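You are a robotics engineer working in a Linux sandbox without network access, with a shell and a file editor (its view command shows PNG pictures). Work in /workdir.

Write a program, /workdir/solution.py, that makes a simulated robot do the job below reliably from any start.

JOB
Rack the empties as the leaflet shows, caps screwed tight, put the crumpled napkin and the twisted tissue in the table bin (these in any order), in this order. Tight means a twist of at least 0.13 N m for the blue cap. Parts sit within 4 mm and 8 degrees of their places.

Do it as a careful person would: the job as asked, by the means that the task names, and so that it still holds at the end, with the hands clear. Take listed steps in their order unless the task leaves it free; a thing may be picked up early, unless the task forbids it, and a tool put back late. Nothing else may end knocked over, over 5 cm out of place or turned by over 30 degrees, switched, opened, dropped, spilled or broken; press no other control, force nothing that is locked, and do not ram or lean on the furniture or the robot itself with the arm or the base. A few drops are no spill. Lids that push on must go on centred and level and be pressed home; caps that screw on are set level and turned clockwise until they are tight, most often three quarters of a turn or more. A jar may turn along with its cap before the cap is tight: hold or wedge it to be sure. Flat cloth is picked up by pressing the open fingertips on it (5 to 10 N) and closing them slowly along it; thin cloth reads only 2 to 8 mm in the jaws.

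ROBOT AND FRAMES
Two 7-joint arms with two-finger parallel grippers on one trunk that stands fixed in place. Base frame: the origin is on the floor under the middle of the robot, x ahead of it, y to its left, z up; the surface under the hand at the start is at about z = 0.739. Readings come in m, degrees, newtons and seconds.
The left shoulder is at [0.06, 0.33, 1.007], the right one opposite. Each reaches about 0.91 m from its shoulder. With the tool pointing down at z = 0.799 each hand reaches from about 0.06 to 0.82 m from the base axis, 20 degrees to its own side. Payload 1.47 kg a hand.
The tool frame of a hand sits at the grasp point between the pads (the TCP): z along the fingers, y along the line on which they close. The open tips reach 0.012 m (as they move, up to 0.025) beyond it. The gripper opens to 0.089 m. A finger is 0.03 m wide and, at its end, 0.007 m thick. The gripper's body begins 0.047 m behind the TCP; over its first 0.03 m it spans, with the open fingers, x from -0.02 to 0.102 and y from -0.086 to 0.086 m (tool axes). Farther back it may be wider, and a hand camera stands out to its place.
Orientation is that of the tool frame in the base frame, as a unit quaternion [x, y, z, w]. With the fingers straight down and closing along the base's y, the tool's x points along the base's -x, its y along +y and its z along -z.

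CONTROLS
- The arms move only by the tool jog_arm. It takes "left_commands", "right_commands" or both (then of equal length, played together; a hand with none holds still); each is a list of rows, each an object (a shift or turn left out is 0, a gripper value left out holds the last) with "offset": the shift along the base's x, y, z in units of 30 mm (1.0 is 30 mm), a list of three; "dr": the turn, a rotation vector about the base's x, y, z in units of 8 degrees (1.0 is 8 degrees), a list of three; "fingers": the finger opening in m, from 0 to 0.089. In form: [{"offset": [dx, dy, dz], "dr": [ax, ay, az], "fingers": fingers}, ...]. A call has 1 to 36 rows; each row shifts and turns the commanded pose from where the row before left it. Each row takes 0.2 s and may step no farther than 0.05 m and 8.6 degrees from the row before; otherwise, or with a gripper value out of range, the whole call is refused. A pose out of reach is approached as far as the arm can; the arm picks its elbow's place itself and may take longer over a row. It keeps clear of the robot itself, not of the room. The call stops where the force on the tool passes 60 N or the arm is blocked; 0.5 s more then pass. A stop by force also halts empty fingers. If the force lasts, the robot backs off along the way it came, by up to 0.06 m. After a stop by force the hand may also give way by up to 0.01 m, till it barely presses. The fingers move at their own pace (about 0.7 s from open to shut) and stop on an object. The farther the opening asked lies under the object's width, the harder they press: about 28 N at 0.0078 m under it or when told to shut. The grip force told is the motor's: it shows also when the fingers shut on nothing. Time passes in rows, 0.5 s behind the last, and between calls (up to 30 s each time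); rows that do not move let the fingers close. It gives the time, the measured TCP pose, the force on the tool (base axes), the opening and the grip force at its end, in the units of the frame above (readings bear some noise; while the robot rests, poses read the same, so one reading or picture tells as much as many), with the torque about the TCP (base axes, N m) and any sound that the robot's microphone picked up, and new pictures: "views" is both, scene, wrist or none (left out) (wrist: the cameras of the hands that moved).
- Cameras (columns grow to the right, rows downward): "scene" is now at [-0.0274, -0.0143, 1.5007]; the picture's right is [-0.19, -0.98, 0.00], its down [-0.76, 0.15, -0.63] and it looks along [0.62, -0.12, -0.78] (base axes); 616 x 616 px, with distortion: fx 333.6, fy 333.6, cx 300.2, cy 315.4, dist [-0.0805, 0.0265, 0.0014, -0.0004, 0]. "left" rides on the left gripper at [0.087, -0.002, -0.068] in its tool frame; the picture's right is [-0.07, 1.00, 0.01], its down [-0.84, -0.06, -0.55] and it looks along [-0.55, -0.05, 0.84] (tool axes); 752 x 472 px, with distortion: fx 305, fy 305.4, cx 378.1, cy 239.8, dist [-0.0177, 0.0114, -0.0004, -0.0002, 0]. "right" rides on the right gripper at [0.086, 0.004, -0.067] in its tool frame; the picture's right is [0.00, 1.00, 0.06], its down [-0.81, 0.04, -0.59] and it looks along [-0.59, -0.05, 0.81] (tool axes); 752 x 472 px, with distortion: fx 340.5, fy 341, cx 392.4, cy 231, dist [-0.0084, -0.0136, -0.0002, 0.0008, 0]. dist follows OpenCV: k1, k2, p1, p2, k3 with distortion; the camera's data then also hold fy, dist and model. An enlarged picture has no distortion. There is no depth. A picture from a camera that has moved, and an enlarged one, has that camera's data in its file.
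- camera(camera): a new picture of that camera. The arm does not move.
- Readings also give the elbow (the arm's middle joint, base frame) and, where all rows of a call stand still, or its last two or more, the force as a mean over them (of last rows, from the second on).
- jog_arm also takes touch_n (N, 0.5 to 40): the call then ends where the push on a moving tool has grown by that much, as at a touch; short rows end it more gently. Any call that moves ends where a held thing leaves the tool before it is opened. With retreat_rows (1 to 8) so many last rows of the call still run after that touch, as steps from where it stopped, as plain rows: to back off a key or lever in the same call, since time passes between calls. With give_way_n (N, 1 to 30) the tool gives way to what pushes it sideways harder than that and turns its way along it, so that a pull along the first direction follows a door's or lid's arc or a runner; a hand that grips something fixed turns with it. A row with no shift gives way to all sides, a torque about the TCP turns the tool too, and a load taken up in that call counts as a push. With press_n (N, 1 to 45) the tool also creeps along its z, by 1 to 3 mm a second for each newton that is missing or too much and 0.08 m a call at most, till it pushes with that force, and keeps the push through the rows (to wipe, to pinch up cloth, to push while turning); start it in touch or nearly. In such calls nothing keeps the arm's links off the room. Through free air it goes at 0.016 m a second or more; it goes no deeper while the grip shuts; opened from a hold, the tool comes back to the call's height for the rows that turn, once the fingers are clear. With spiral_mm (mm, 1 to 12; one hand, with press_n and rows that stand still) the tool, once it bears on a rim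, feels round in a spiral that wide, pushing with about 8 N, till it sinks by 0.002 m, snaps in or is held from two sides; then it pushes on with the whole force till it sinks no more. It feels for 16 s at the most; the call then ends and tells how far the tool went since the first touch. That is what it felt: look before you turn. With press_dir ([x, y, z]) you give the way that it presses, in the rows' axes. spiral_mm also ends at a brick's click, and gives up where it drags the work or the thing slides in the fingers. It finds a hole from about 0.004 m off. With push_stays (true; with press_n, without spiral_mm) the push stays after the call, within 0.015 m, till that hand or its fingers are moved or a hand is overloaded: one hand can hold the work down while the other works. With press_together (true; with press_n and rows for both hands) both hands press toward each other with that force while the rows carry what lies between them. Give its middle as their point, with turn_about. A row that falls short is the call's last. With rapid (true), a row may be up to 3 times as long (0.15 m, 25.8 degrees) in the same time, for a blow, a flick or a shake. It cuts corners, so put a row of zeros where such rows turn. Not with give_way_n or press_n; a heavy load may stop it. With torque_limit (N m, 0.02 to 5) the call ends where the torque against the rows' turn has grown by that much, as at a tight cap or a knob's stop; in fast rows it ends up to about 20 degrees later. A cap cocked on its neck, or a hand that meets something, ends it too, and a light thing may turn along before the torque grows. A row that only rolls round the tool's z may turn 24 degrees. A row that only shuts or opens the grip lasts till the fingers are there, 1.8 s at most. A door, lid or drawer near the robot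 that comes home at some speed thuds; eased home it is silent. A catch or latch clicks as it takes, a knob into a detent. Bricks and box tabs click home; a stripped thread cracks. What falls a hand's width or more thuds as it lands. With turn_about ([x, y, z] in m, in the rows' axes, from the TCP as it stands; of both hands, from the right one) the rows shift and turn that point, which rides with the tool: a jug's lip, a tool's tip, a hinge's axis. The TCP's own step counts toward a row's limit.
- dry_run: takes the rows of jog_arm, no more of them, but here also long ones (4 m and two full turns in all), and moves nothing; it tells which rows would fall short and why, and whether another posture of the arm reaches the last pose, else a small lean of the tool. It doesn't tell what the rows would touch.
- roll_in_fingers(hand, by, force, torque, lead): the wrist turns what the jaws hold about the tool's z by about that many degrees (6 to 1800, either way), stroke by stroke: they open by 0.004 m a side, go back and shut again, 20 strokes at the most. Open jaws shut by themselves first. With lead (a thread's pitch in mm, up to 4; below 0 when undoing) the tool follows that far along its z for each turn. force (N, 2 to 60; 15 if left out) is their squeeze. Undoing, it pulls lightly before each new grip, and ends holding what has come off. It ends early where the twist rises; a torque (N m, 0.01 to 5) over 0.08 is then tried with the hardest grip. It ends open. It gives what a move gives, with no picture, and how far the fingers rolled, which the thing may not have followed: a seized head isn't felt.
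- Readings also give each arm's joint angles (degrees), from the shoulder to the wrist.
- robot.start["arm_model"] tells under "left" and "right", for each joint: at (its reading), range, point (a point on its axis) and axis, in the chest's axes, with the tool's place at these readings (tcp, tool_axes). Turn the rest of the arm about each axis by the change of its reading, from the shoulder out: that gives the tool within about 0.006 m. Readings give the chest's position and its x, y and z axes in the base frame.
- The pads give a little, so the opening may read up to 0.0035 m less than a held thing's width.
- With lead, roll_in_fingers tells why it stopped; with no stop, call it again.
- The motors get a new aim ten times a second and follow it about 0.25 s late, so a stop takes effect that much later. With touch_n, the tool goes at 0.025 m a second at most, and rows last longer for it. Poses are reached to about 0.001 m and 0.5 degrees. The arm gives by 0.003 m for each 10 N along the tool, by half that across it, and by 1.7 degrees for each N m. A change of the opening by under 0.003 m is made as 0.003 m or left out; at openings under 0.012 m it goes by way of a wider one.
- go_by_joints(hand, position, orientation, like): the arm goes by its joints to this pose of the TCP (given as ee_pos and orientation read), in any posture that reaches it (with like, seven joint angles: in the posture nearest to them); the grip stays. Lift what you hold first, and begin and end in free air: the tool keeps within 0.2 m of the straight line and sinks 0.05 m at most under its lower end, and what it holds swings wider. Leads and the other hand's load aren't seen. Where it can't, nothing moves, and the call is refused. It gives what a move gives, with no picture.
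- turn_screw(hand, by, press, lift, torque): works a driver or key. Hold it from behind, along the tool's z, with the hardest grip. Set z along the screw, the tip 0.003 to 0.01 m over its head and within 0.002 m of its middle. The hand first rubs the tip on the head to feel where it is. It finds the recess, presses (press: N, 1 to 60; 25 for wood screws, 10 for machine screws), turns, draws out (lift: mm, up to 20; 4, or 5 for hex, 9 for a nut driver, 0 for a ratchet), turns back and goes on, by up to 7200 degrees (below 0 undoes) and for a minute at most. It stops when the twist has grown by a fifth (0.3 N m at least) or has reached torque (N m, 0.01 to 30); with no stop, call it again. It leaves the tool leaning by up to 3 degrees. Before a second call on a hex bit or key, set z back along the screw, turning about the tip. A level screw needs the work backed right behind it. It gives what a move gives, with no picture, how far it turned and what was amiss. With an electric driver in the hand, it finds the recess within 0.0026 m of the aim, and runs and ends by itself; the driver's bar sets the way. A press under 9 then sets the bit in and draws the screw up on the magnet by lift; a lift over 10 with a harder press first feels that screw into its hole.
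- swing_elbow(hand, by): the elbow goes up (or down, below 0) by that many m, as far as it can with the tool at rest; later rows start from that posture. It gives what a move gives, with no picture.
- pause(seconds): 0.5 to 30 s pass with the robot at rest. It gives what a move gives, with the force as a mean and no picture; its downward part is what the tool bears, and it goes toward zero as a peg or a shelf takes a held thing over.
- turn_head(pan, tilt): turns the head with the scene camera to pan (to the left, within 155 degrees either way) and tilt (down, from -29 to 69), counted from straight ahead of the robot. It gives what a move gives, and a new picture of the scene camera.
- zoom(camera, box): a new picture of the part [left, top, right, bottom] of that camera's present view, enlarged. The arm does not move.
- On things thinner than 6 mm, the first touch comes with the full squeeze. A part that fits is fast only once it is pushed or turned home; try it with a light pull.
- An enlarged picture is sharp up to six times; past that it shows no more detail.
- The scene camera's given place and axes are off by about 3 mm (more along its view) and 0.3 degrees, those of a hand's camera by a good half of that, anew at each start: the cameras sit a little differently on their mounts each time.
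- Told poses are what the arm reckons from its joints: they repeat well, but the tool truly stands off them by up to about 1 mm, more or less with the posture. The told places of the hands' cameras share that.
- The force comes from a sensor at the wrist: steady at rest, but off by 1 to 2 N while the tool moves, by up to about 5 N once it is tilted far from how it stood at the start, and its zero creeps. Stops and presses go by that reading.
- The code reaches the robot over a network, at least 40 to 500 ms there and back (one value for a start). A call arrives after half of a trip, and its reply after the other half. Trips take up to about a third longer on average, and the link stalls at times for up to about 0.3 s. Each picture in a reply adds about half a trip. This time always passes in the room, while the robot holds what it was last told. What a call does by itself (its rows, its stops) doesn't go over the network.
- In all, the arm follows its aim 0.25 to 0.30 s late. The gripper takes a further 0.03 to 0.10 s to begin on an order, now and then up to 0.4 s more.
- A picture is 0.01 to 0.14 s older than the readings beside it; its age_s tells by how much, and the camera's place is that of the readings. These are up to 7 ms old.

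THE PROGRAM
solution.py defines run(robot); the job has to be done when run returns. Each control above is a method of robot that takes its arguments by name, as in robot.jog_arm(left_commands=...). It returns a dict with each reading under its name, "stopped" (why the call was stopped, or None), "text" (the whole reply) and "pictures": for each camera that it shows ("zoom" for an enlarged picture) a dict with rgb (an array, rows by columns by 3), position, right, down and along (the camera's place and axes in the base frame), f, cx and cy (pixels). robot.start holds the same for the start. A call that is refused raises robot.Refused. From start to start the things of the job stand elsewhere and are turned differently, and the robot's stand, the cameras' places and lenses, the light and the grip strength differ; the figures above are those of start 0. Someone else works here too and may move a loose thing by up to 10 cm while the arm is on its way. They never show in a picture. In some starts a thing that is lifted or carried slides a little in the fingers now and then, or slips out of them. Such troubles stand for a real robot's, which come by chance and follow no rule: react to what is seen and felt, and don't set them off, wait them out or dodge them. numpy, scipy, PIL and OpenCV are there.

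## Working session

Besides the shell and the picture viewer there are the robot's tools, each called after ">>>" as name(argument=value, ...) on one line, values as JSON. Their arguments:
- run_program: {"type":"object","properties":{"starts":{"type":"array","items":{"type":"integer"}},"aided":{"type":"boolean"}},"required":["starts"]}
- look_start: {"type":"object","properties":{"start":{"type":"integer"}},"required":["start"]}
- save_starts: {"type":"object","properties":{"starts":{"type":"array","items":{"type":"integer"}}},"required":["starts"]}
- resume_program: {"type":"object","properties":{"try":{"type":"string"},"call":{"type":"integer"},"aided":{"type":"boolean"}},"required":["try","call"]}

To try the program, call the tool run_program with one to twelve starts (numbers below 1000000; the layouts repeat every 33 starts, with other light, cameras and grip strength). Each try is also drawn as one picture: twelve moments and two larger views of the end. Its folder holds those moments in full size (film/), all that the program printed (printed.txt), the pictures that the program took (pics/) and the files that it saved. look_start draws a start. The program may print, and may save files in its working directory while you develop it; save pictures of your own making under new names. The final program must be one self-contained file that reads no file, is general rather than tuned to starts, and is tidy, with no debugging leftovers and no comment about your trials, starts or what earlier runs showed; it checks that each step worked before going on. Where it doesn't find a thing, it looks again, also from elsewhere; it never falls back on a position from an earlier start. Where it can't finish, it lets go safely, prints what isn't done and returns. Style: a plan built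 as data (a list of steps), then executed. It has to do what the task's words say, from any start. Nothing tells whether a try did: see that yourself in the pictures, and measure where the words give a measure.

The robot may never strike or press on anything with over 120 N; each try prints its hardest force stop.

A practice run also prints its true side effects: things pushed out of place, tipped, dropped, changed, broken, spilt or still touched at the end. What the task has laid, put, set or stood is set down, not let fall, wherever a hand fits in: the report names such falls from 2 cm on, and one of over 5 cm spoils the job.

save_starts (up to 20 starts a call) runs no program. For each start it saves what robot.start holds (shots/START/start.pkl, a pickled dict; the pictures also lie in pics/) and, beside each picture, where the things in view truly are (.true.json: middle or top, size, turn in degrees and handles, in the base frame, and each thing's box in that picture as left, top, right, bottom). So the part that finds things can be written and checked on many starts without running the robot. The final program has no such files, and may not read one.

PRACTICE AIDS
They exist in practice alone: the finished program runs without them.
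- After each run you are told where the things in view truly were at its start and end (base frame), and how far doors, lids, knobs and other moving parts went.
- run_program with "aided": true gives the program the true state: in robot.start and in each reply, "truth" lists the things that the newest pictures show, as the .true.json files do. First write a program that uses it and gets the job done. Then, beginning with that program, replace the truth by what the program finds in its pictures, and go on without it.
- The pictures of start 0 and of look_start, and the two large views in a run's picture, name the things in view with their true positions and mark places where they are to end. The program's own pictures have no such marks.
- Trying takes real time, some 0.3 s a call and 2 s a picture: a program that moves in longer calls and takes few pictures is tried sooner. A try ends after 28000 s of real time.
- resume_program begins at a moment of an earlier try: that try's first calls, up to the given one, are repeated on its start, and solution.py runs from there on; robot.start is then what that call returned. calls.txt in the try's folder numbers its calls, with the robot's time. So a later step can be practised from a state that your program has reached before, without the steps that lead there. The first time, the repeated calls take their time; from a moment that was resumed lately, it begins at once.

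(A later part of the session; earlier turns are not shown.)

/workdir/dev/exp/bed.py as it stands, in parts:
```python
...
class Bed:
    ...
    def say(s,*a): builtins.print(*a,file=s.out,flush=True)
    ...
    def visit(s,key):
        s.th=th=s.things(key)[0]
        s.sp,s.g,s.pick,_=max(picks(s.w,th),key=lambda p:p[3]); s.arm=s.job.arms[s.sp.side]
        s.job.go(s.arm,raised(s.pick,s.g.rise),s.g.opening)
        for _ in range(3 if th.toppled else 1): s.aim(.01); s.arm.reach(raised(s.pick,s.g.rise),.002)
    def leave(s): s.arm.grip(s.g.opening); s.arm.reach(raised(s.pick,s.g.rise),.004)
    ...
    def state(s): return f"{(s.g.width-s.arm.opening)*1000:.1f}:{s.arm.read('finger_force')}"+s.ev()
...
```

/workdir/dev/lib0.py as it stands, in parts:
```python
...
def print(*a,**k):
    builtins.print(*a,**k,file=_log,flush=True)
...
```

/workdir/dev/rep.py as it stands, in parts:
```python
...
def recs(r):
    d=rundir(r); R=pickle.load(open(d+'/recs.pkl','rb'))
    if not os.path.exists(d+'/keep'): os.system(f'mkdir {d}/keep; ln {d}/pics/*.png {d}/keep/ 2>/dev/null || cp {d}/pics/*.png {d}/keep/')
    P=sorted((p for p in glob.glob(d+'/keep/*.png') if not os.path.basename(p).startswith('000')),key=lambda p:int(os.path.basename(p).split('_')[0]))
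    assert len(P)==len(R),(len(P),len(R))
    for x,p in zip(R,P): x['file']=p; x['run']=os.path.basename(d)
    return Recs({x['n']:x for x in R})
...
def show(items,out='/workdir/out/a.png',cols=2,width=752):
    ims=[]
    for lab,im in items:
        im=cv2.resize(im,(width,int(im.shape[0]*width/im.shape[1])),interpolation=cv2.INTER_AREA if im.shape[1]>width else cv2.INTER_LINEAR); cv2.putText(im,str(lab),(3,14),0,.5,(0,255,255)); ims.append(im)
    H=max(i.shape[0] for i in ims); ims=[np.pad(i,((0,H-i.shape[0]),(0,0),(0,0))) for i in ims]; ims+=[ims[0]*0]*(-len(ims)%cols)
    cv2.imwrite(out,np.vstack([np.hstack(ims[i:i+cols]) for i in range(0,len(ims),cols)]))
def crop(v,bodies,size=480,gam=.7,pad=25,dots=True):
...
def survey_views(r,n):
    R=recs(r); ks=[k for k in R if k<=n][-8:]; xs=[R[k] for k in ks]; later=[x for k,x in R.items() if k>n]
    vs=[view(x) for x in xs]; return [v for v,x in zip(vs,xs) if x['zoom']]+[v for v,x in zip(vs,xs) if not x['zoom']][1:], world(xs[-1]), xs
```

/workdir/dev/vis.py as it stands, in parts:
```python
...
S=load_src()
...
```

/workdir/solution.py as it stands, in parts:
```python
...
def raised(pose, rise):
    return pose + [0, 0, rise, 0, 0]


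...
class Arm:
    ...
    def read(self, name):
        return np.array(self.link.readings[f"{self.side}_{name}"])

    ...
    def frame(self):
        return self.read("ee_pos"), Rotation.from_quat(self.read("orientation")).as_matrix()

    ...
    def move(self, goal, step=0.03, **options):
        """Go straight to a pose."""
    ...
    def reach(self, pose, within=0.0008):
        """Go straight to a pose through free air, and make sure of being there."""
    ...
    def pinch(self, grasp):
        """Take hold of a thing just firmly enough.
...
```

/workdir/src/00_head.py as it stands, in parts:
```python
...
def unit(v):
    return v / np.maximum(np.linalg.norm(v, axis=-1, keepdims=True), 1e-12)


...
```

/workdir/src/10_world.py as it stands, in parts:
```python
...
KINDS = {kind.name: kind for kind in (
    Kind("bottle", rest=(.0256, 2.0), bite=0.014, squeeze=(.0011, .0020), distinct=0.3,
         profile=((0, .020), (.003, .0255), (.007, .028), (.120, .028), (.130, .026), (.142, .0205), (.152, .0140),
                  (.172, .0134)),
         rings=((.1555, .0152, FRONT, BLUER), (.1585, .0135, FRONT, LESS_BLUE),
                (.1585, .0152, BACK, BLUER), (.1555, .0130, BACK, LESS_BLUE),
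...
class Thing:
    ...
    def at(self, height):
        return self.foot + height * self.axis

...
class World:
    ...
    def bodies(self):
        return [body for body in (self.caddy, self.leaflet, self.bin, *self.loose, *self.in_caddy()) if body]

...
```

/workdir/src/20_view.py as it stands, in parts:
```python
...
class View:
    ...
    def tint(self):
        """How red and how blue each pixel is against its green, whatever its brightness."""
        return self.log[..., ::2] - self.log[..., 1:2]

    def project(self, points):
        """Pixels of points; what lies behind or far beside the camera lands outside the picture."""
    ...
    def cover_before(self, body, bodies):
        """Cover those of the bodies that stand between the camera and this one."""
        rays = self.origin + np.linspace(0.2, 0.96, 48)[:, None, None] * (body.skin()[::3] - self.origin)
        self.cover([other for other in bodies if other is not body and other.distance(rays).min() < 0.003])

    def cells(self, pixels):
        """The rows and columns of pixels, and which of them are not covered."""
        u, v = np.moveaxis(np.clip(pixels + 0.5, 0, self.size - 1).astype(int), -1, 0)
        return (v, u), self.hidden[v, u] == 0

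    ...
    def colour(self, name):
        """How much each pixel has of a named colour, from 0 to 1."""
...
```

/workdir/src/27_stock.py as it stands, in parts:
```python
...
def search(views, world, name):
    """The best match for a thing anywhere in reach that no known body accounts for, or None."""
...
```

>>> run_program(starts=[34,52,68,74,75,76], aided=true)

```text
start 34: the program ran to its end; ended at 832 s after 494 calls; force stops 0; side effects: none; picture: runs/067_start34/film.png
truly, at the start (base frame, m): drained bottle middle [0.591, -0.487, 0.813], turned -122.0 degrees; drained bottle middle [0.442, -0.469, 0.755], turned 143.0 degrees; drained can middle [0.819, 0.201, 0.795], turned -18.0 degrees; used tumbler middle [0.594, -0.376, 0.773], turned 46.0 degrees; used tumbler middle [0.465, -0.612, 0.773], turned -8.0 degrees; paper cup middle [0.421, 0.142, 0.765], turned 53.0 degrees; blue cap middle [0.449, -0.325, 0.737], turned 175.0 degrees; blue cap middle [0.52, 0.083, 0.737], turned 163.0 degrees; crumpled napkin middle [0.506, 0.261, 0.744]; twisted tissue middle [0.51, 0.137, 0.742]; table bin middle [0.64, 0.123, 0.795], turned -85.0 degrees; clearing caddy middle [0.606, -0.155, 0.749], turned -121.0 degrees
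truly, at the end (base frame, m): drained bottle middle [0.687, -0.103, 0.819], turned -113.0 degrees; drained bottle middle [0.643, -0.177, 0.819], turned 167.0 degrees; drained can middle [0.599, -0.253, 0.801], turned -18.0 degrees; used tumbler middle [0.574, -0.136, 0.779], turned 162.0 degrees; used tumbler middle [0.62, -0.061, 0.779], turned 33.0 degrees; paper cup middle [0.53, -0.211, 0.771], turned 11.0 degrees; blue cap middle [0.687, -0.103, 0.898], turned 90.0 degrees; blue cap middle [0.643, -0.177, 0.898], turned 40.0 degrees; crumpled napkin middle [0.645, 0.127, 0.75]; table bin top [0.64, 0.123, 0.736], turned -85.0 degrees; twisted tissue middle [0.67, 0.14, 0.746]

start 52: the program ran to its end; ended at 902 s after 447 calls; force stops 0; side effects: none; picture: runs/067_start52/film.png
truly, at the start (base frame, m): drained bottle middle [0.79, 0.042, 0.819], turned 53.0 degrees; drained bottle middle [0.574, -0.327, 0.761], turned 139.0 degrees; drained can middle [0.45, -0.084, 0.801], turned -43.0 degrees; used tumbler middle [0.428, 0.258, 0.779], turned -126.0 degrees; used tumbler middle [0.793, -0.239, 0.779], turned 69.0 degrees; paper cup middle [0.469, 0.476, 0.771], turned -154.0 degrees; blue cap middle [0.605, -0.23, 0.744], turned -93.0 degrees; blue cap middle [0.47, 0.132, 0.744], turned 48.0 degrees; crumpled napkin middle [0.472, 0.392, 0.75]; table bin top [0.649, 0.296, 0.743], turned 115.0 degrees; twisted tissue middle [0.506, 0.272, 0.748]; clearing caddy middle [0.611, -0.013, 0.756], turned -101.0 degrees; table bin middle [0.649, 0.296, 0.805], turned 115.0 degrees
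truly, at the end (base frame, m): drained bottle middle [0.671, 0.064, 0.825], turned 36.0 degrees; drained bottle middle [0.654, -0.019, 0.825], turned 115.0 degrees; drained can middle [0.638, -0.105, 0.807], turned -43.0 degrees; used tumbler middle [0.592, 0.079, 0.785], turned -166.0 degrees; used tumbler middle [0.575, -0.006, 0.785], turned 89.0 degrees; paper cup middle [0.56, -0.091, 0.777], turned 125.0 degrees; blue cap middle [0.654, -0.019, 0.903], turned -38.0 degrees; blue cap middle [0.671, 0.064, 0.903], turned 98.0 degrees; crumpled napkin middle [0.622, 0.271, 0.76]; table bin top [0.649, 0.296, 0.743], turned 115.0 degrees; twisted tissue middle [0.658, 0.31, 0.756]

start 68: the program ran to its end; ended at 982 s after 620 calls; force stops 0; side effects: clr bottle broken; picture: runs/067_start68/film.png
truly, at the start (base frame, m): drained bottle middle [0.52, -0.308, 0.829], turned -56.0 degrees; drained bottle middle [0.473, -0.455, 0.769], turned 157.0 degrees; drained can middle [0.812, -0.236, 0.81], turned 22.0 degrees; used tumbler middle [0.672, 0.379, 0.787], turned -138.0 degrees; used tumbler middle [0.342, 0.046, 0.787], turned 121.0 degrees; paper cup middle [0.729, -0.249, 0.779], turned -51.0 degrees; blue cap middle [0.424, -0.015, 0.751], turned -180.0 degrees; blue cap middle [0.391, -0.26, 0.751], turned -133.0 degrees; crumpled napkin middle [0.376, 0.287, 0.757]; twisted tissue middle [0.414, 0.168, 0.755]; clearing caddy middle [0.599, -0.078, 0.763], turned -111.0 degrees; table bin middle [0.576, 0.194, 0.809], turned 17.0 degrees
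truly, at the end (base frame, m): drained bottle middle [0.673, -0.009, 0.835], turned -46.0 degrees; drained bottle middle [0.638, -0.094, 0.835], turned -47.0 degrees; drained can middle [0.611, -0.178, 0.816], turned 31.0 degrees; used tumbler middle [0.566, -0.065, 0.793], turned 161.0 degrees; used tumbler middle [0.596, 0.018, 0.793], turned 56.0 degrees; paper cup middle [0.533, -0.147, 0.785], turned -41.0 degrees; blue cap middle [0.638, -0.094, 0.916], turned 50.0 degrees; blue cap middle [0.673, -0.009, 0.916], turned 45.0 degrees; crumpled napkin middle [0.594, 0.224, 0.767]; table bin top [0.576, 0.194, 0.749], turned 17.0 degrees; twisted tissue middle [0.589, 0.198, 0.762]

start 74: the program ran to its end; ended at 805 s after 451 calls; force stops 0; side effects: none; picture: runs/067_start74/film.png
truly, at the start (base frame, m): drained bottle middle [0.679, -0.536, 0.83], turned -34.0 degrees; drained bottle middle [0.497, -0.417, 0.765], turned 171.0 degrees; drained can middle [0.567, -0.49, 0.81], turned -20.0 degrees; used tumbler middle [0.607, 0.318, 0.785], turned 43.0 degrees; used tumbler middle [0.793, -0.221, 0.785], turned 50.0 degrees; paper cup middle [0.454, -0.089, 0.777], turned 90.0 degrees; blue cap middle [0.479, 0.065, 0.746], turned -80.0 degrees; blue cap middle [0.422, 0.039, 0.746], turned -114.0 degrees; crumpled napkin middle [0.526, 0.318, 0.751]; twisted tissue middle [0.542, 0.195, 0.749]; clearing caddy middle [0.633, -0.09, 0.759], turned -88.0 degrees; table bin middle [0.749, 0.209, 0.8], turned 150.0 degrees
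truly, at the end (base frame, m): drained bottle middle [0.677, 0.009, 0.836], turned -9.0 degrees; drained bottle middle [0.683, -0.086, 0.836], turned -178.0 degrees; drained can middle [0.685, -0.185, 0.816], turned 41.0 degrees; used tumbler middle [0.588, 0.005, 0.791], turned 3.0 degrees; used tumbler middle [0.593, -0.092, 0.791], turned 83.0 degrees; paper cup middle [0.597, -0.187, 0.783], turned 19.0 degrees; blue cap middle [0.677, 0.009, 0.924], turned -167.0 degrees; blue cap middle [0.683, -0.086, 0.924], turned 160.0 degrees; crumpled napkin middle [0.75, 0.236, 0.758]; table bin top [0.749, 0.209, 0.744], turned 150.0 degrees; twisted tissue middle [0.756, 0.2, 0.756]

start 75: the program ran to its end; ended at 799 s after 457 calls; force stops 0; side effects: none; picture: runs/067_start75/film.png
truly, at the start (base frame, m): drained bottle middle [0.529, 0.065, 0.818], turned -1.0 degrees; drained bottle middle [0.612, -0.217, 0.759], turned -172.0 degrees; drained can middle [0.713, -0.132, 0.8], turned -44.0 degrees; used tumbler middle [0.68, 0.565, 0.777], turned -126.0 degrees; used tumbler middle [0.501, 0.268, 0.777], turned -1.0 degrees; paper cup middle [0.87, -0.194, 0.77], turned -29.0 degrees; blue cap middle [0.501, 0.201, 0.742], turned 8.0 degrees; blue cap middle [0.458, 0.163, 0.742], turned 25.0 degrees; crumpled napkin middle [0.485, 0.479, 0.748]; twisted tissue middle [0.527, 0.362, 0.746]; table bin middle [0.664, 0.374, 0.797], turned -169.0 degrees; clearing caddy middle [0.691, 0.126, 0.754], turned -73.0 degrees
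truly, at the end (base frame, m): drained bottle middle [0.71, 0.222, 0.824], turned -34.0 degrees; drained bottle middle [0.733, 0.139, 0.824], turned -84.0 degrees; drained can middle [0.759, 0.055, 0.805], turned -24.0 degrees; used tumbler middle [0.631, 0.199, 0.783], turned -93.0 degrees; used tumbler middle [0.657, 0.114, 0.783], turned -21.0 degrees; paper cup middle [0.683, 0.031, 0.775], turned 6.0 degrees; blue cap middle [0.733, 0.139, 0.903], turned 116.0 degrees; blue cap middle [0.71, 0.222, 0.903], turned -97.0 degrees; crumpled napkin middle [0.641, 0.348, 0.754]; table bin top [0.664, 0.374, 0.74], turned -169.0 degrees; twisted tissue middle [0.658, 0.371, 0.753]

start 76: the program ran to its end; ended at 823 s after 506 calls; force stops 0; side effects: none; picture: runs/067_start76/film.png
truly, at the start (base frame, m): drained bottle middle [0.708, -0.334, 0.833], turned 109.0 degrees; drained bottle middle [0.531, -0.467, 0.774], turned 144.0 degrees; drained can middle [0.461, -0.198, 0.815], turned -90.0 degrees; used tumbler middle [0.561, 0.301, 0.792], turned 53.0 degrees; used tumbler middle [0.472, 0.063, 0.792], turned 2.0 degrees; paper cup middle [0.565, -0.31, 0.785], turned -2.0 degrees; blue cap middle [0.727, -0.027, 0.757], turned -126.0 degrees; blue cap middle [0.455, -0.024, 0.757], turned 107.0 degrees; crumpled napkin middle [0.458, 0.298, 0.763]; twisted tissue middle [0.481, 0.175, 0.761]; clearing caddy middle [0.598, -0.106, 0.769], turned -91.0 degrees; table bin middle [0.588, 0.164, 0.812], turned -95.0 degrees
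truly, at the end (base frame, m): drained bottle middle [0.643, -0.017, 0.839], turned 104.0 degrees; drained bottle middle [0.643, -0.104, 0.839], turned 144.0 degrees; drained can middle [0.642, -0.194, 0.82], turned -70.0 degrees; used tumbler middle [0.562, -0.106, 0.798], turned 53.0 degrees; used tumbler middle [0.562, -0.018, 0.798], turned 4.0 degrees; paper cup middle [0.56, -0.192, 0.791], turned -51.0 degrees; blue cap middle [0.643, -0.104, 0.918], turned -2.0 degrees; blue cap middle [0.643, -0.017, 0.918], turned 26.0 degrees; crumpled napkin middle [0.562, 0.148, 0.768]; table bin top [0.588, 0.164, 0.756], turned -95.0 degrees; twisted tissue middle [0.6, 0.177, 0.765]
```

```bash
cd /workdir; dev/sum 067; cat > dev/grips <<'EOF'
#!/usr/bin/env python3
# grip force history per frail transfer
import sys,glob,re
for d in sorted(glob.glob(f'/workdir/runs/{sys.argv[1]}*')):
    print(d.split('/')[-1]); cur=None; o=[]
    for l in open(d+'/moves.txt'):
        m=re.search(r'transfer (\w+) (\w+) tilt (\S+)',l)
        if m or '>>' in l:
            if cur and o: print('  ',cur,' '.join(o))
            cur=m and m[2] in('bottle','can') and f'{l.split()[0]}{m[2][:3]}{m[1][0]}{float(m[3]):.0f}'; o=[]; on=False; continue
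        if not cur: continue
        m=re.search(r'grip (\S+) -> (\S+) (\S+)N',l)
        if m:
            if not on or float(m[1])<last: o=o[:-2] if on else o; o.append(f'|{m[1]}>{m[2]}:{m[3]}')
            on=True; last=float(m[1])
        m=re.search(r' w (\S+) (\S+) q',l)
        if m and on: o.append(m[2].lstrip('0')+'C'*('crack' in l)+'L'*('left the tool' in l)+'t'*('changed by' in l))
EOF
chmod +x dev/grips; dev/grips 067
```

```text
067_start34 d12.9 |botr0 g1.6 d10.1 |botr-55 g1.4 d8.9 |botr0 g1.7 d9.7 |capr0 q[159]cap.13 
   [159] >> screw on cap (back left): the cap is not where it was
    |capr8 m-0.09 d16.7 t84! t10! |capr16 m-0.11 d17.3 t121! t13! |canl32 g0.5 d9.8 |glar0 d9.9 |glar0 d10.1 |cupl8 g2.2 d9.9 |papl-10 g9.0 |papl16 g14.3 real 835 cpu 90 clock 830.0 MB 547
067_start52 d13.8 |botl24 g0.8 g1.4 d9.1 q[102]bottle.55 |botr57 g0.7 g0.6 g0.8 L[141]e5f2 L[146]e4f1 d7.2 |botr0 g1.2 g1.2 d8.9 |capl0 m-0.06 d14.0 t34! t5! |capr0 m-0.10 d15.2 t37! t8! |canr0 g1.0 d8.7 |glar8 d10.6 |glar16 d10.3 |cupl0 g8.0 d10.5 |papl8 g13.3 |papl-10 g8.9 real 860 cpu 75 clock 896.6 MB 402
067_start68 d13.1 |botr8 g1.0 g1.0 g0.7 g1.3 d7.3 |botr-55 g0.5 g1.0 
   [156] >> rack bottle (back middle): the bottle has slipped out of the hand
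    |botr-65 g0.8 <heard: crack> g1.2 g1.2 L[216]e10f9 L[221]e10f1 d14.1 |botr-10 g0.5 g1.7 d8.9 q[264]bottle.52 |capl16 m-0.12 d15.3 t26! t8! |capr0 m-0.11 d15.3 t82! t9! |canr16 g0.5 g1.9 d7.1 |glar0 
   [441] >> rack glass (front left): stopped in row 2 (right hand): the held thing left the tool; the commanded p
    |glal-10 d10.4 |glal8 d7.9 |cupr16 g4.1 d9.4 |papr0 g10.8 |papl-10 g12.5 real 927 cpu 94 clock 980.2 MB 396
067_start74 d12.5 |botr16 g1.3 d9.8 |botr-65 g0.7 g1.0 g1.5 d11.8 |botr8 g0.8 g1.8 d10.5 |capr16 m-0.12 d16.5 t21! t10! |capr8 m-0.14 d16.2 t13! t14! |canr0 g0.8 d9.5 |glal16 d11.7 |glar16 d11.0 |cupr8 g2.8 d10.7 |papl0 g10.3 |papl0 g12.1 real 762 cpu 73 clock 801.8 MB 405
067_start75 d9.9 |botl0 g1.7 d10.0 |botr75 g1.1 g1.9 L[116]e5f1 d7.8 |botl8 g0.5 g2.1 d9.3 |capl0 m-0.10 d15.9 t18! t15! |capl16 m-0.10 d16.2 t42! t16! |canr24 g1.7 d9.8 |glal8 d11.3 |glal8 d11.3 |cupr32 g5.2 d8.1 |papl0 g14.3 |papl8 g8.3 real 779 cpu 70 clock 797.5 MB 413
067_start76 d9.1 d12.0 |botr0 g2.0 d8.9 |botr-55 g1.4 L[160]e7f8 |botr0 g1.3 d10.0 |capr0 q[197]cap.11 
   [197] >> screw on cap (back left): the cap is not where it was
    |capr8 m-0.13 d14.9 t134! t13! |capr8 m-0.08 d14.8 t10! t12! |canr0 g0.7 d9.7 |glar0 d10.8 |glal0 d10.1 |cupr16 g1.0 d9.1 |papl16 |papl-20 g9.0 real 815 cpu 88 clock 822.5 MB 540
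067_start34
   [70]botr0 |25.7>25.6:0.3 |25.2>25.6:1.6 1.7 1.4 1.5 1.4 1.6 1.5 1.8 1.4 1.6 1.3 1.3 1.3 1.4 1.8t .0 .0
   [100]botr-55 |52.3>52.6:0.2 |51.8>51.8:1.4 1.6 1.8 .8 1.6 1.7 1.5 1.3 1.3 1.5 1.1 1.0 1.0t .1 .0
   [128]botr0 |25.7>25.9:0.1 |25.2>25.6:1.7 1.6 1.0 1.3 1.7 1.8 1.8 2.1 1.3 1.4 1.3 1.2t .2 .0
   [301]canl32 |50.9>50.8:0.3 |50.4>50.8:0.0 |49.9>50.4:0.5 1.3 1.0 1.5 1.1 1.1 1.5 1.2 1.3 1.0 .7 1.6 1.0 1.0 1.0t .0 .1
067_start52
   [69]botl24 |25.6>25.7:0.1 |25.1>25.4:0.8 1.1 .8 1.4 |24.6>25.0:1.4 1.4 1.8 1.3 1.6 1.9 1.4 1.9 1.9 1.6 2.0 2.2t .2 .1
   [102]botr57 |52.0>51.9:0.7 .7 .5 .7 |51.5>51.5:0.6 .7 .9 .5 |51.0>53.0:0.2 |50.5>49.9:0.1 |50.0>49.9:0.0 |49.5>49.1:0.0 |49.0>49.5:0.1 |48.5>48.8:0.8 1.1 1.7 1.4 1.2 1.5 .8 .7 .7 .3 1.2 1.3t .1 .0
   [151]botr0 |25.6>26.1:0.1 |25.1>25.4:1.2 .7 .3 |24.6>25.0:1.2 .9 1.2 1.8 1.4 1.3 2.5 1.9 1.7 1.6 1.8 2.2 1.9 1.4 1.3t .1 .1
   [274]canr0 |50.6>50.7:0.0 |50.1>50.3:1.0 1.1 1.5 .9 .9 .6 .8 .9 1.2 1.0 .8t .1 .1
067_start68
   [69]botr8 |26.5>26.8:0.1 |26.0>26.0:1.0 .4 .4 1.4 |25.5>25.6:1.0 1.5 .7 .8 |25.0>25.2:0.1 |24.5>24.8:0.7 .6 .5 .6 |24.0>24.4:1.3 1.5 1.0 .3 1.1 .9 .7 1.5 .9 1.6 1.0 1.1 .9 .8 1.2t .1 .1
   [118]botr-55 |53.9>54.0:0.1 |53.4>53.2:0.5 .6 .5 .6 |52.9>53.2:0.0 |52.4>52.0:0.0 |51.9>52.0:0.1 |51.4>51.2:0.2 |50.9>51.6:0.2 |50.4>50.8:1.0 .5 .7 1.1 .0 .1 .1 .1 .2 .0 .0 .0
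   [183]botr-65 |53.5>53.6:0.1 |53.0>52.8:0.3 |52.5>52.8:0.1 |52.0>52.0:0.8 .3 |51.5>51.6:0.1 |51.0>50.8:0.0 |50.5>50.8:0.1 |50.0>49.9:1.2 .1 |49.5>49.6:1.2 .8 .9 .7 .4 .3 .8 .9 1.0 .6 .9 .8t .1 .1
   [226]botr-10 |26.3>26.4:0.0 |25.8>26.4:0.1 |25.3>25.2:0.0 |24.8>25.2:0.0 |24.3>24.4:0.5 .5 .5 .2 |23.8>24.0:1.7 1.1 1.3 1.2 1.3 .6 1.2 1.6 1.1 .8 1.4 1.4 .8 1.5t .0 .0
   [391]canr16 |52.4>52.4:0.5 .3 |51.9>52.0:1.9 1.7 1.2 1.8 2.2 1.5 1.3 1.1 1.7 2.2 2.2 1.4 2.1 1.7 1.8 2.0t .0 .0
067_start74
   [68]botr16 |28.4>28.5:0.0 |27.9>28.5:1.3 1.4 1.5 1.4 1.5 1.8 1.5 2.0 2.2 1.1 1.4 1.5 1.7 1.7 1.8t .0 .1
   [99]botr-65 |57.9>58.5:0.7 .3 |57.4>57.6:1.0 1.0 1.3 1.1 |56.9>57.3:1.5 1.9 2.1 1.7 1.4 1.7 1.7 .9 2.0 1.8 1.1 1.5t .0 .1
   [132]botr8 |28.4>28.5:0.8 1.0 1.0 1.0 |27.9>28.5:1.8 1.7 2.2 2.0 1.9 1.9 1.4 1.9 1.8 1.5 2.0 1.4 2.1t .2 .0
   [279]canr0 |56.2>56.4:0.8 1.8 1.6 1.7 2.2 1.2 1.4 1.3 .9 1.1 1.5 1.3 1.3 1.1t .1 .0
067_start75
   [69]botl0 |25.7>26.0:1.7 1.2 1.2 1.5 1.7 1.5 1.6 1.7 1.6 1.6 1.4 1.4t .0 .1
   [93]botr75 |52.3>52.4:1.1 1.0 .8 1.7 |51.8>52.4:1.9 2.1 1.1 2.0 2.1 2.0 2.0 2.0 1.8 1.9 2.0 1.4 1.7t .2 .1
   [127]botl8 |25.7>26.0:0.5 .5 1.1 .7 |25.2>26.0:2.1 2.2 2.0 1.7 2.7 2.2 2.2 2.6 2.3 2.0 1.8t .0 .1
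   [273]canr24 |50.9>50.8:0.0 |50.4>50.8:1.7 1.5 1.5 .8 1.4 1.2 1.1 1.0 .8 1.1 1.5 1.3 1.8t .1 .0
067_start76
   [98]botr0 |25.6>26.1:0.4 1.3 .6 .4 |25.1>26.1:2.0 1.4 2.1 1.7 1.8 2.3 2.0 1.8 1.8 1.7 1.3 2.2 1.9 1.7 1.8 1.8t .0 .0
   [139]botr-55 |52.0>52.5:1.4 .9 1.3 1.8 1.3 .3 1.1 .9 1.0 1.4 1.5 1.6 1.3 1.9 1.3t .0 .1
   [167]botr0 |25.6>25.7:1.3 1.8 1.0 1.4 1.2 1.6 1.9 1.7 1.3 1.0 1.4 1.0 .7t .1 .1
   [329]canr0 |50.7>51.2:0.7 1.3 1.3 1.0 .9 1.1 1.2 .6 1.0 .6 1.1t .1 .0
```

```bash
cd /workdir; grep -n "51.0 -> 53.0" -B9 -A4 runs/067_start52/moves.txt | cut -c1-30,95-260; ls runs/067_start52; grep -n "" runs/067_start52/calls.txt | sed -n 118,126p | cut -c1-400
```

```text
150-[120]   grip 56.5 -> 56.2 
151-[121] 256.6 r 3r  (0.584 -0515 0.6 q [-1, 48, 14, 82, -28, 82, -21]  
152-[121]   grip 51.5 -> 51.5 
153-[122] 258.0 r pause  (0.58 0.0515 0.7 q [-1, 48, 14, 82, -28, 82, -21]  
154-[123] 259.4 r pause  (0.58 0.0515 0.9 q [-1, 48, 14, 82, -28, 82, -21]  
155-[124] 260.9 r pause  (0.58w 0.0515 0.5 q [-1, 48, 14, 82, -28, 82, -21]  
156-[125] 262.4 r 3r  (0.584 -.0566 0.1 q [-1, 48, 14, 82, -28, 82, -21]  
157-[125]   grip 56.0 -> 56.6 
158-[126] 264.2 r 3r  (0.584 -.053 0.2 q [-1, 48, 14, 82, -28, 82, -21] stopped in row 3 (right hand): the held thing left the tool; the commanded pose is now the 
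159:[126]   grip 51.0 -> 53.0 
160-[127] 266.0 r 3r  (0.584 -.0554 0.0 q [-1, 48, 14, 82, -28, 82, -21]  
161-[127]   grip 55.5 -> 55.4 
162-[128] 267.8 r 3r  (0.584 -.0499 0.1 q [-1, 48, 14, 82, -28, 82, -21]  
163-[128]   grip 50.5 -> 49.9 
calls.txt
film
film.png
log.txt
moves.txt
pics
printed.txt
recs.pkl
solution.py
118:118 251.6 s pause
119:119 253.0 s pause
120:120 254.8 s jog_arm
121:121 256.6 s jog_arm
122:122 258.0 s pause
123:123 259.4 s pause
124:124 260.9 s pause
125:125 262.4 s jog_arm
126:126 264.2 s jog_arm
```

```bash
cd /workdir; cat > dev/exp/centre.py <<'EOF'
def run(robot):
    b=Bed(robot); R=b.rows; job=b.job
    def F():
        return float(b.arm.read('finger_force'))
    for key in ('can','neck','lying'):
        try:
            b.visit(key); arm=b.arm; arm.move(b.pick,.006); arm.reach(b.pick)
            arm.pinch(b.g); d=(b.g.width-arm.opening)*1000; b.say(key,'pinched',b.state())
            arm.move(raised(b.pick,.006),.003); arm.move(raised(b.pick,-.001),.001); here=arm.pose; d+=1.7
            for off in (0,2):
                R(d-8)
                if off: arm.move(here+[*(arm.frame[1][:,1]*off/1000),0,0])
                o=[]
                for k in range(8):
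                    R(d-8); o.append(R(d,d,d))
                    if F()<.7: d+=2; o.append('!')
                b.say('   off',off,*o)
            b.leave()
        except Setback as e:
            b.say(key,'setback',e)
            with suppress(Setback): b.leave()
EOF
cat src/*.py dev/exp/bed.py dev/exp/centre.py > solution.py
```

```text
(no output)
```

>>> run_program(starts=[34,52,68], aided=true)

```text
start 34: the program ran to its end; ended at 256 s after 186 calls; force stops 0; side effects: clr can broken; picture: runs/068_start34/film.png
truly, at the start (base frame, m): drained bottle middle [0.591, -0.487, 0.813], turned -122.0 degrees; drained bottle middle [0.442, -0.469, 0.755], turned 143.0 degrees; drained can middle [0.819, 0.201, 0.795], turned -18.0 degrees; used tumbler middle [0.594, -0.376, 0.773], turned 46.0 degrees; used tumbler middle [0.465, -0.612, 0.773], turned -8.0 degrees; paper cup middle [0.421, 0.142, 0.765], turned 53.0 degrees; blue cap middle [0.449, -0.325, 0.737], turned 175.0 degrees; blue cap middle [0.52, 0.083, 0.737], turned 163.0 degrees; crumpled napkin middle [0.506, 0.261, 0.744]; twisted tissue middle [0.51, 0.137, 0.742]; table bin middle [0.64, 0.123, 0.795], turned -85.0 degrees; clearing caddy middle [0.606, -0.155, 0.749], turned -121.0 degrees
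truly, at the end (base frame, m): drained bottle middle [0.59, -0.486, 0.813], turned -123.0 degrees; drained bottle middle [0.443, -0.471, 0.755], turned 143.0 degrees; drained can middle [0.821, 0.202, 0.795], turned -18.0 degrees; used tumbler middle [0.594, -0.376, 0.773], turned 46.0 degrees; used tumbler middle [0.465, -0.612, 0.773], turned -8.0 degrees; paper cup middle [0.421, 0.142, 0.765], turned 53.0 degrees; blue cap middle [0.449, -0.325, 0.737], turned 175.0 degrees; blue cap middle [0.52, 0.083, 0.737], turned 163.0 degrees; crumpled napkin middle [0.506, 0.261, 0.744]; twisted tissue middle [0.51, 0.137, 0.742]; clearing caddy middle [0.606, -0.155, 0.749], turned -121.0 degrees

start 52: the program ran to its end; ended at 336 s after 191 calls; force stops 0; side effects: clr bottle broken; clr bottle broken; clr can broken; picture: runs/068_start52/film.png
truly, at the start (base frame, m): drained bottle middle [0.79, 0.042, 0.819], turned 53.0 degrees; drained bottle middle [0.574, -0.327, 0.761], turned 139.0 degrees; drained can middle [0.45, -0.084, 0.801], turned -43.0 degrees; used tumbler middle [0.428, 0.258, 0.779], turned -126.0 degrees; used tumbler middle [0.793, -0.239, 0.779], turned 69.0 degrees; paper cup middle [0.469, 0.476, 0.771], turned -154.0 degrees; blue cap middle [0.605, -0.23, 0.744], turned -93.0 degrees; blue cap middle [0.47, 0.132, 0.744], turned 48.0 degrees; crumpled napkin middle [0.472, 0.392, 0.75]; table bin top [0.649, 0.296, 0.743], turned 115.0 degrees; twisted tissue middle [0.506, 0.272, 0.748]; clearing caddy middle [0.611, -0.013, 0.756], turned -101.0 degrees; table bin middle [0.649, 0.296, 0.805], turned 115.0 degrees
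truly, at the end (base frame, m): drained bottle middle [0.791, 0.044, 0.819], turned 53.0 degrees; drained bottle middle [0.573, -0.331, 0.761], turned 139.0 degrees; drained can middle [0.45, -0.083, 0.801], turned -43.0 degrees; used tumbler middle [0.428, 0.258, 0.779], turned -126.0 degrees; used tumbler middle [0.793, -0.239, 0.779], turned 69.0 degrees; paper cup middle [0.469, 0.476, 0.771], turned -154.0 degrees; blue cap middle [0.605, -0.23, 0.744], turned -93.0 degrees; blue cap middle [0.47, 0.132, 0.744], turned 48.0 degrees; crumpled napkin middle [0.472, 0.392, 0.75]; twisted tissue middle [0.506, 0.272, 0.748]; clearing caddy middle [0.611, -0.013, 0.756], turned -101.0 degrees

start 68: the program ran to its end; ended at 284 s after 209 calls; force stops 0; side effects: clr bottle broken; picture: runs/068_start68/film.png
truly, at the start (base frame, m): drained bottle middle [0.52, -0.308, 0.829], turned -56.0 degrees; drained bottle middle [0.473, -0.455, 0.769], turned 157.0 degrees; drained can middle [0.812, -0.236, 0.81], turned 22.0 degrees; used tumbler middle [0.672, 0.379, 0.787], turned -138.0 degrees; used tumbler middle [0.342, 0.046, 0.787], turned 121.0 degrees; paper cup middle [0.729, -0.249, 0.779], turned -51.0 degrees; blue cap middle [0.424, -0.015, 0.751], turned -180.0 degrees; blue cap middle [0.391, -0.26, 0.751], turned -133.0 degrees; crumpled napkin middle [0.376, 0.287, 0.757]; twisted tissue middle [0.414, 0.168, 0.755]; clearing caddy middle [0.599, -0.078, 0.763], turned -111.0 degrees; table bin middle [0.576, 0.194, 0.809], turned 17.0 degrees
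truly, at the end (base frame, m): drained bottle middle [0.521, -0.306, 0.829], turned -56.0 degrees; drained bottle middle [0.471, -0.456, 0.769], turned 158.0 degrees; drained can middle [0.813, -0.236, 0.81], turned 20.0 degrees; used tumbler middle [0.672, 0.379, 0.787], turned -138.0 degrees; used tumbler middle [0.342, 0.046, 0.787], turned 121.0 degrees; paper cup middle [0.729, -0.249, 0.779], turned -51.0 degrees; blue cap middle [0.424, -0.015, 0.751], turned -180.0 degrees; blue cap middle [0.391, -0.26, 0.751], turned -133.0 degrees; crumpled napkin middle [0.376, 0.287, 0.757]; twisted tissue middle [0.414, 0.168, 0.755]; clearing caddy middle [0.599, -0.078, 0.763], turned -111.0 degrees
```

```bash
cd /workdir; for s in 34 52 68; do echo == $s; cat runs/068_start$s/out.txt | cut -c1-300; done
```

```text
== 34
can pinched 0.7:0.8
   off 0 1.1:3.2 1.8:0.2CL ! 3.9:0.0 ! 5.4:1.6 5.7:1.4 5.7:0.5 ! 6.8:4.7 7.5:0.1L !
   off 2 10.4:0.0 ! 11.9:0.4 ! 12.6:5.4 12.6:6.2 12.6:5.9 12.6:6.2 12.6:6.4 12.6:6.3
neck pinched 1.7:1.5
   off 0 1.7:4.1 2.1:5.5 1.7:3.5 2.1:5.7 1.7:4.1 2.1:5.4 1.7:3.7 2.1:5.4
   off 2 1.7:3.9 2.1:5.6 1.7:3.7 2.1:5.8 1.7:3.8 2.1:5.5 1.7:3.9 2.1:5.6
lying pinched 2.6:1.6
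   off 0 2.9:2.5 2.9:3.3 2.9:3.5 3.3:3.1L 3.3:2.7 3.3:2.6 3.3:2.7 3.3:2.7
   off 2 3.3:3.5 3.3:2.4 3.3:2.9 3.3:3.1 3.3:2.9 3.3:3.1 3.3:3.0 3.3:3.1
== 52
can setback the fingers missed the can
neck pinched 1.5:2.0
   off 0 1.9:4.7 1.9:3.0 1.9:3.5 1.9:3.3 2.7:0.1CL ! 5.0:1.8L 5.0:0.5 ! 5.8:5.3
   off 2 5.8:6.5 5.8:5.3 5.4:6.1 5.8:4.7 5.8:5.7 5.4:3.6 5.8:4.9 5.8:5.8
lying pinched 5.7:1.2
   off 0 6.9:2.9 6.9:2.8 7.7:0.1CL ! 8.5:1.9 8.5:2.0 8.8:2.8 8.8:3.1 8.5:1.9
   off 2 8.8:2.4 8.8:2.8 9.6:0.2L ! 10.4:1.7 10.4:2.5 10.8:2.1 10.8:3.0 10.8:2.7
== 68
can pinched 0.3:1.8
   off 0 0.3:4.0 0.3:3.0 0.3:3.7 0.7:4.8 0.3:3.4 0.3:3.2 0.7:5.0 0.3:4.2
   off 2 0.3:2.8 0.7:3.9 0.3:3.3 0.7:3.6 0.7:2.6 0.3:3.4 0.3:2.7 0.3:2.6
neck pinched 1.9:1.4
   off 0 2.7:3.3 2.7:2.6 2.7:2.9 2.7:2.6 2.7:2.9 2.7:3.0 2.7:3.3 2.7:2.8
   off 2 2.7:2.6 2.7:3.0 2.7:3.1 2.7:3.2 2.7:2.7 2.3:2.9 2.3:2.7 2.3:2.6
lying pinched 6.1:1.8
   off 0 6.9:3.1 6.9:3.0 7.3:2.5 6.9:2.2 6.9:2.5 6.9:2.7 6.9:2.5 6.9:2.5
   off 2 6.9:2.7 6.9:2.9 6.9:3.0 6.9:2.5 7.7:0.1CL ! 9.3:1.4 9.3:2.3 9.3:2.4
```

```bash
cd /workdir/dev; cd ..; dev/build; cd dev; cat t_lycup.py; python - <<'EOF'
from rep import *
items=[]
for n in (305,673):
    vs,w,xs=survey_views('022_start45',n)
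    t=[t for x in xs for t in x['truth'] or [] if t['name']=='paper cup'][0]; print({k:v for k,v in t.items() if k!='box'})
    th=S.Thing(S.KINDS['cup'],np.array(t['centre'])-.036*S.UP,S.UP,np.ones(2))
    for i,v in enumerate(vs):
        if v.cells(v.project(th.middle))[1] and len([1 for l,_ in items if l[0]==n])<4: items.append(((n,i),crop(v,[th],380,dots=False,pad=40)))
show(items,cols=4,width=380)
EOF
```

```text
2157 solution.py
from rep import *
items=[]
for r,n in (('022_start45',305),('022_start45',673)):
    vs,w,xs=survey_views(r,n); w.loose=[t for t in w.loose if t.kind.name!='cup']
    tr=[t for x in xs for t in x['truth'] if t['name']=='paper cup'][0]; print(tr)
    t=S.search(vs,w,'cup'); c=np.array(tr['centre'])
    print(t and (t.toppled,mm(t.middle-c),round(S.match(vs,t),2)))
    th=t or S.Thing(S.KINDS['cup'],c-[0,0,.036],S.UP,np.ones(2))
    for v in sorted(vs,key=lambda v:-v.cells(v.project(th.skin()))[1].mean())[:3]: items.append((n,crop(v,[th])))
show(items,cols=6,width=260)
{'name': 'paper cup', 'centre': [0.518, 0.068, 0.786], 'size': [0.063, 0.061, 0.078], 'yaw': -103.0, 'tilt': 49, 'foot_top_z': [0.729, 0.844]}
{'name': 'paper cup', 'centre': [0.557, 0.134, 0.771], 'size': [0.063, 0.061, 0.078], 'yaw': 93.0, 'tilt': 84, 'foot_top_z': [0.725, 0.818]}
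```

View /workdir/out/a.png

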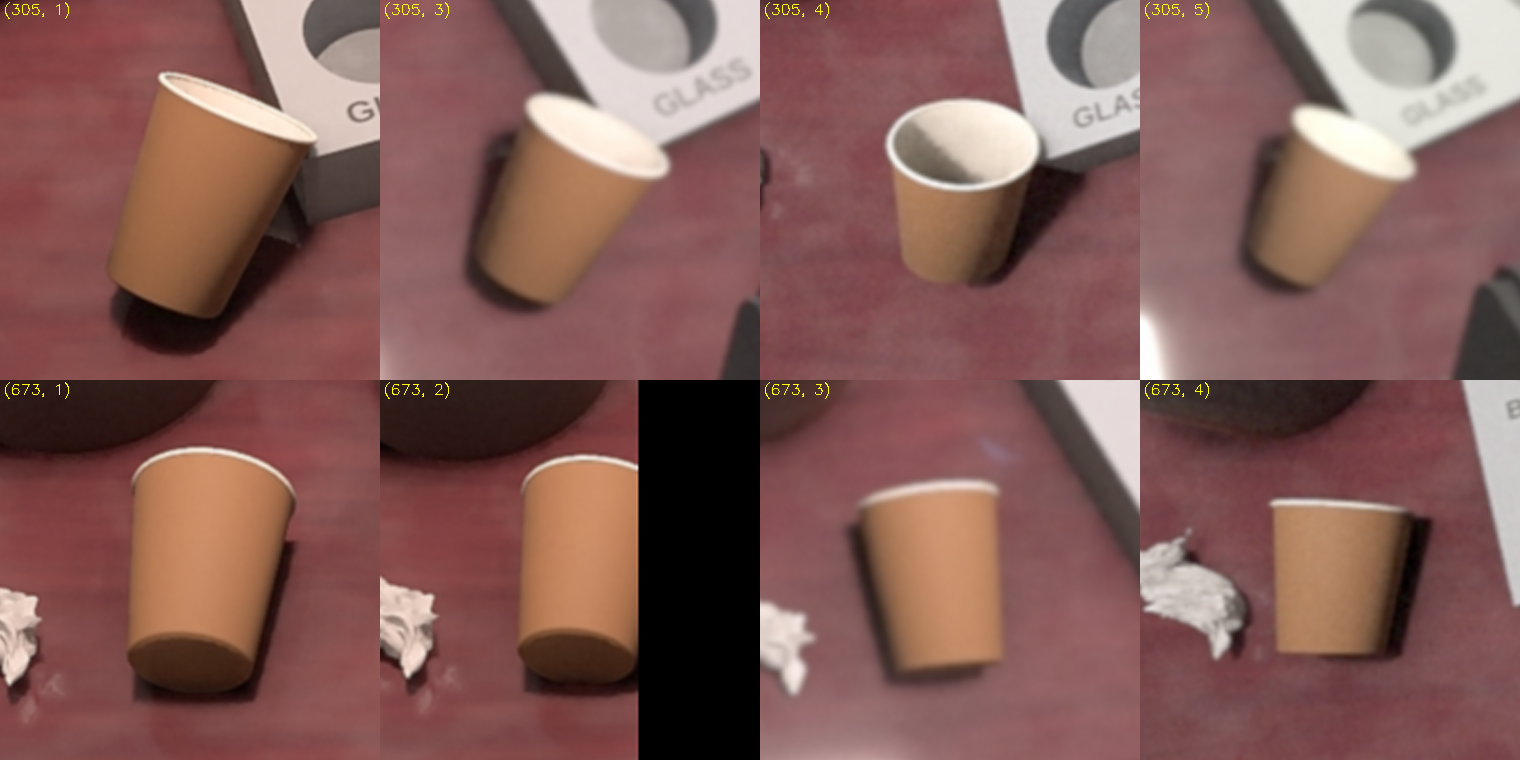

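```bash
cd /workdir/dev; cat mkexp; ls exp; python - <<'EOF'
from rep import *
for r in ('022_start45','063_start34','063_start52','063_start66','063_start71','063_start73','067_start74','067_start75','067_start76','036_start44','036_start46','036_start47','036_start49','024_start50','024_start51'):
    R=recs(r); n=[n for n,x in R.items() if ('survey',) in x.get('tags',[]) and not x['done']][-1]
    if r=='022_start45': n=673
    vs,w,xs=survey_views(r,n)
    c=[t for t in w.loose if t.kind.name=='cup']
    o=[]
    for v,x in zip(vs,[x for x in xs if x['zoom']]):
        if r=='022_start45': p=np.array([.557,.134,.775])+np.random.randn(20,3)*.004
        else:
            out=S.unit((v.origin-c[0].foot)*[1,1,0]); p=np.array([c[0].at(h)+out*.024 for h in np.linspace(.015,.04,9)])
            v.cover_before(c[0],w.bodies())
        cells,sh=v.cells(v.project(p))
        if sh.all(): o.append(f"{x['cam'][0]} wood{np.round(v.camera.wood-v.camera.white,2)} cup{np.round(np.median(v.tint[cells],0)-v.camera.white,2)} a{v.colour('amber')[cells].mean():.1f} o{v.colour('other')[cells].mean():.1f}")
    print(r[-2:],*o[:1],*o[-1:])
EOF
```

```text
#!/bin/bash
# dev/mkexp NAME : src + dev/exp/NAME.py (defines run) + logging hooks
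cd /workdir; cat src/*.py dev/exp/$1.py dev/wrap.py > solution.py; python3 -m py_compile solution.py; rm -rf __pycache__
bed.py
centre.py
faint.py
first.py
flip.py
glass.py
grips.py
ly.py
topple.py
45 s wood[0.55 0.06] cup[ 0.38 -0.36] a1.0 o1.0 r wood[0.54 0.03] cup[ 0.47 -0.3 ] a1.0 o0.2
34 s wood[0.55 0.01] cup[ 0.56 -0.47] a0.0 o0.0 r wood[0.63 0.02] cup[ 0.77 -0.38] a0.0 o0.0
52 s wood[ 0.5  -0.23] cup[ 0.67 -0.55] a0.0 o0.0 l wood[ 0.47 -0.17] cup[ 0.34 -0.27] a0.0 o0.4
66 s wood[ 0.52 -0.01] cup[ 0.68 -0.73] a0.0 o0.0 l wood[ 0.45 -0.03] cup[ 0.66 -0.61] a0.0 o0.0
71 s wood[0.5  0.01] cup[ 0.62 -0.18] a0.0 o0.0 r wood[ 0.48 -0.05] cup[ 0.47 -0.14] a0.0 o0.0
73 s wood[0.49 0.05] cup[ 0.44 -0.24] a0.0 o0.0 l wood[0.48 0.07] cup[ 0.38 -0.11] a0.0 o0.0
74 s wood[ 0.42 -0.18] cup[ 0.52 -0.3 ] a0.0 o0.0 s wood[ 0.42 -0.18] cup[ 0.52 -0.3 ] a0.0 o0.0
75 s wood[0.59 0.04] cup[ 0.73 -0.29] a0.0 o0.0 r wood[0.56 0.05] cup[ 0.64 -0.21] a0.0 o0.0
76 s wood[ 0.41 -0.05] cup[ 0.75 -0.46] a0.0 o0.0 r wood[ 0.48 -0.  ] cup[ 0.22 -0.16] a0.1 o0.6
44 s wood[0.52 0.02] cup[ 0.49 -0.21] a0.0 o0.0 r wood[0.62 0.09] cup[ 0.5  -0.21] a0.0 o0.0
46 r wood[ 0.46 -0.01] cup[ 0.31 -0.17] a0.0 o0.4 r wood[ 0.46 -0.01] cup[ 0.31 -0.17] a0.0 o0.4
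47 s wood[ 0.51 -0.19] cup[ 0.7  -0.21] a0.0 o0.0 r wood[ 0.55 -0.19] cup[ 0.61 -0.12] a0.0 o0.0
49 s wood[0.5  0.04] cup[ 0.79 -0.26] a0.0 o0.0 l wood[0.59 0.07] cup[0.68 0.02] a0.0 o0.3
50 s wood[ 0.44 -0.04] cup[ 0.48 -0.5 ] a0.0 o0.0 r wood[ 0.44 -0.04] cup[ 0.48 -0.36] a0.0 o0.0
51 s wood[ 0.54 -0.03] cup[ 0.53 -0.43] a0.0 o0.0 r wood[ 0.56 -0.1 ] cup[ 0.36 -0.06] a0.0 o0.0
```

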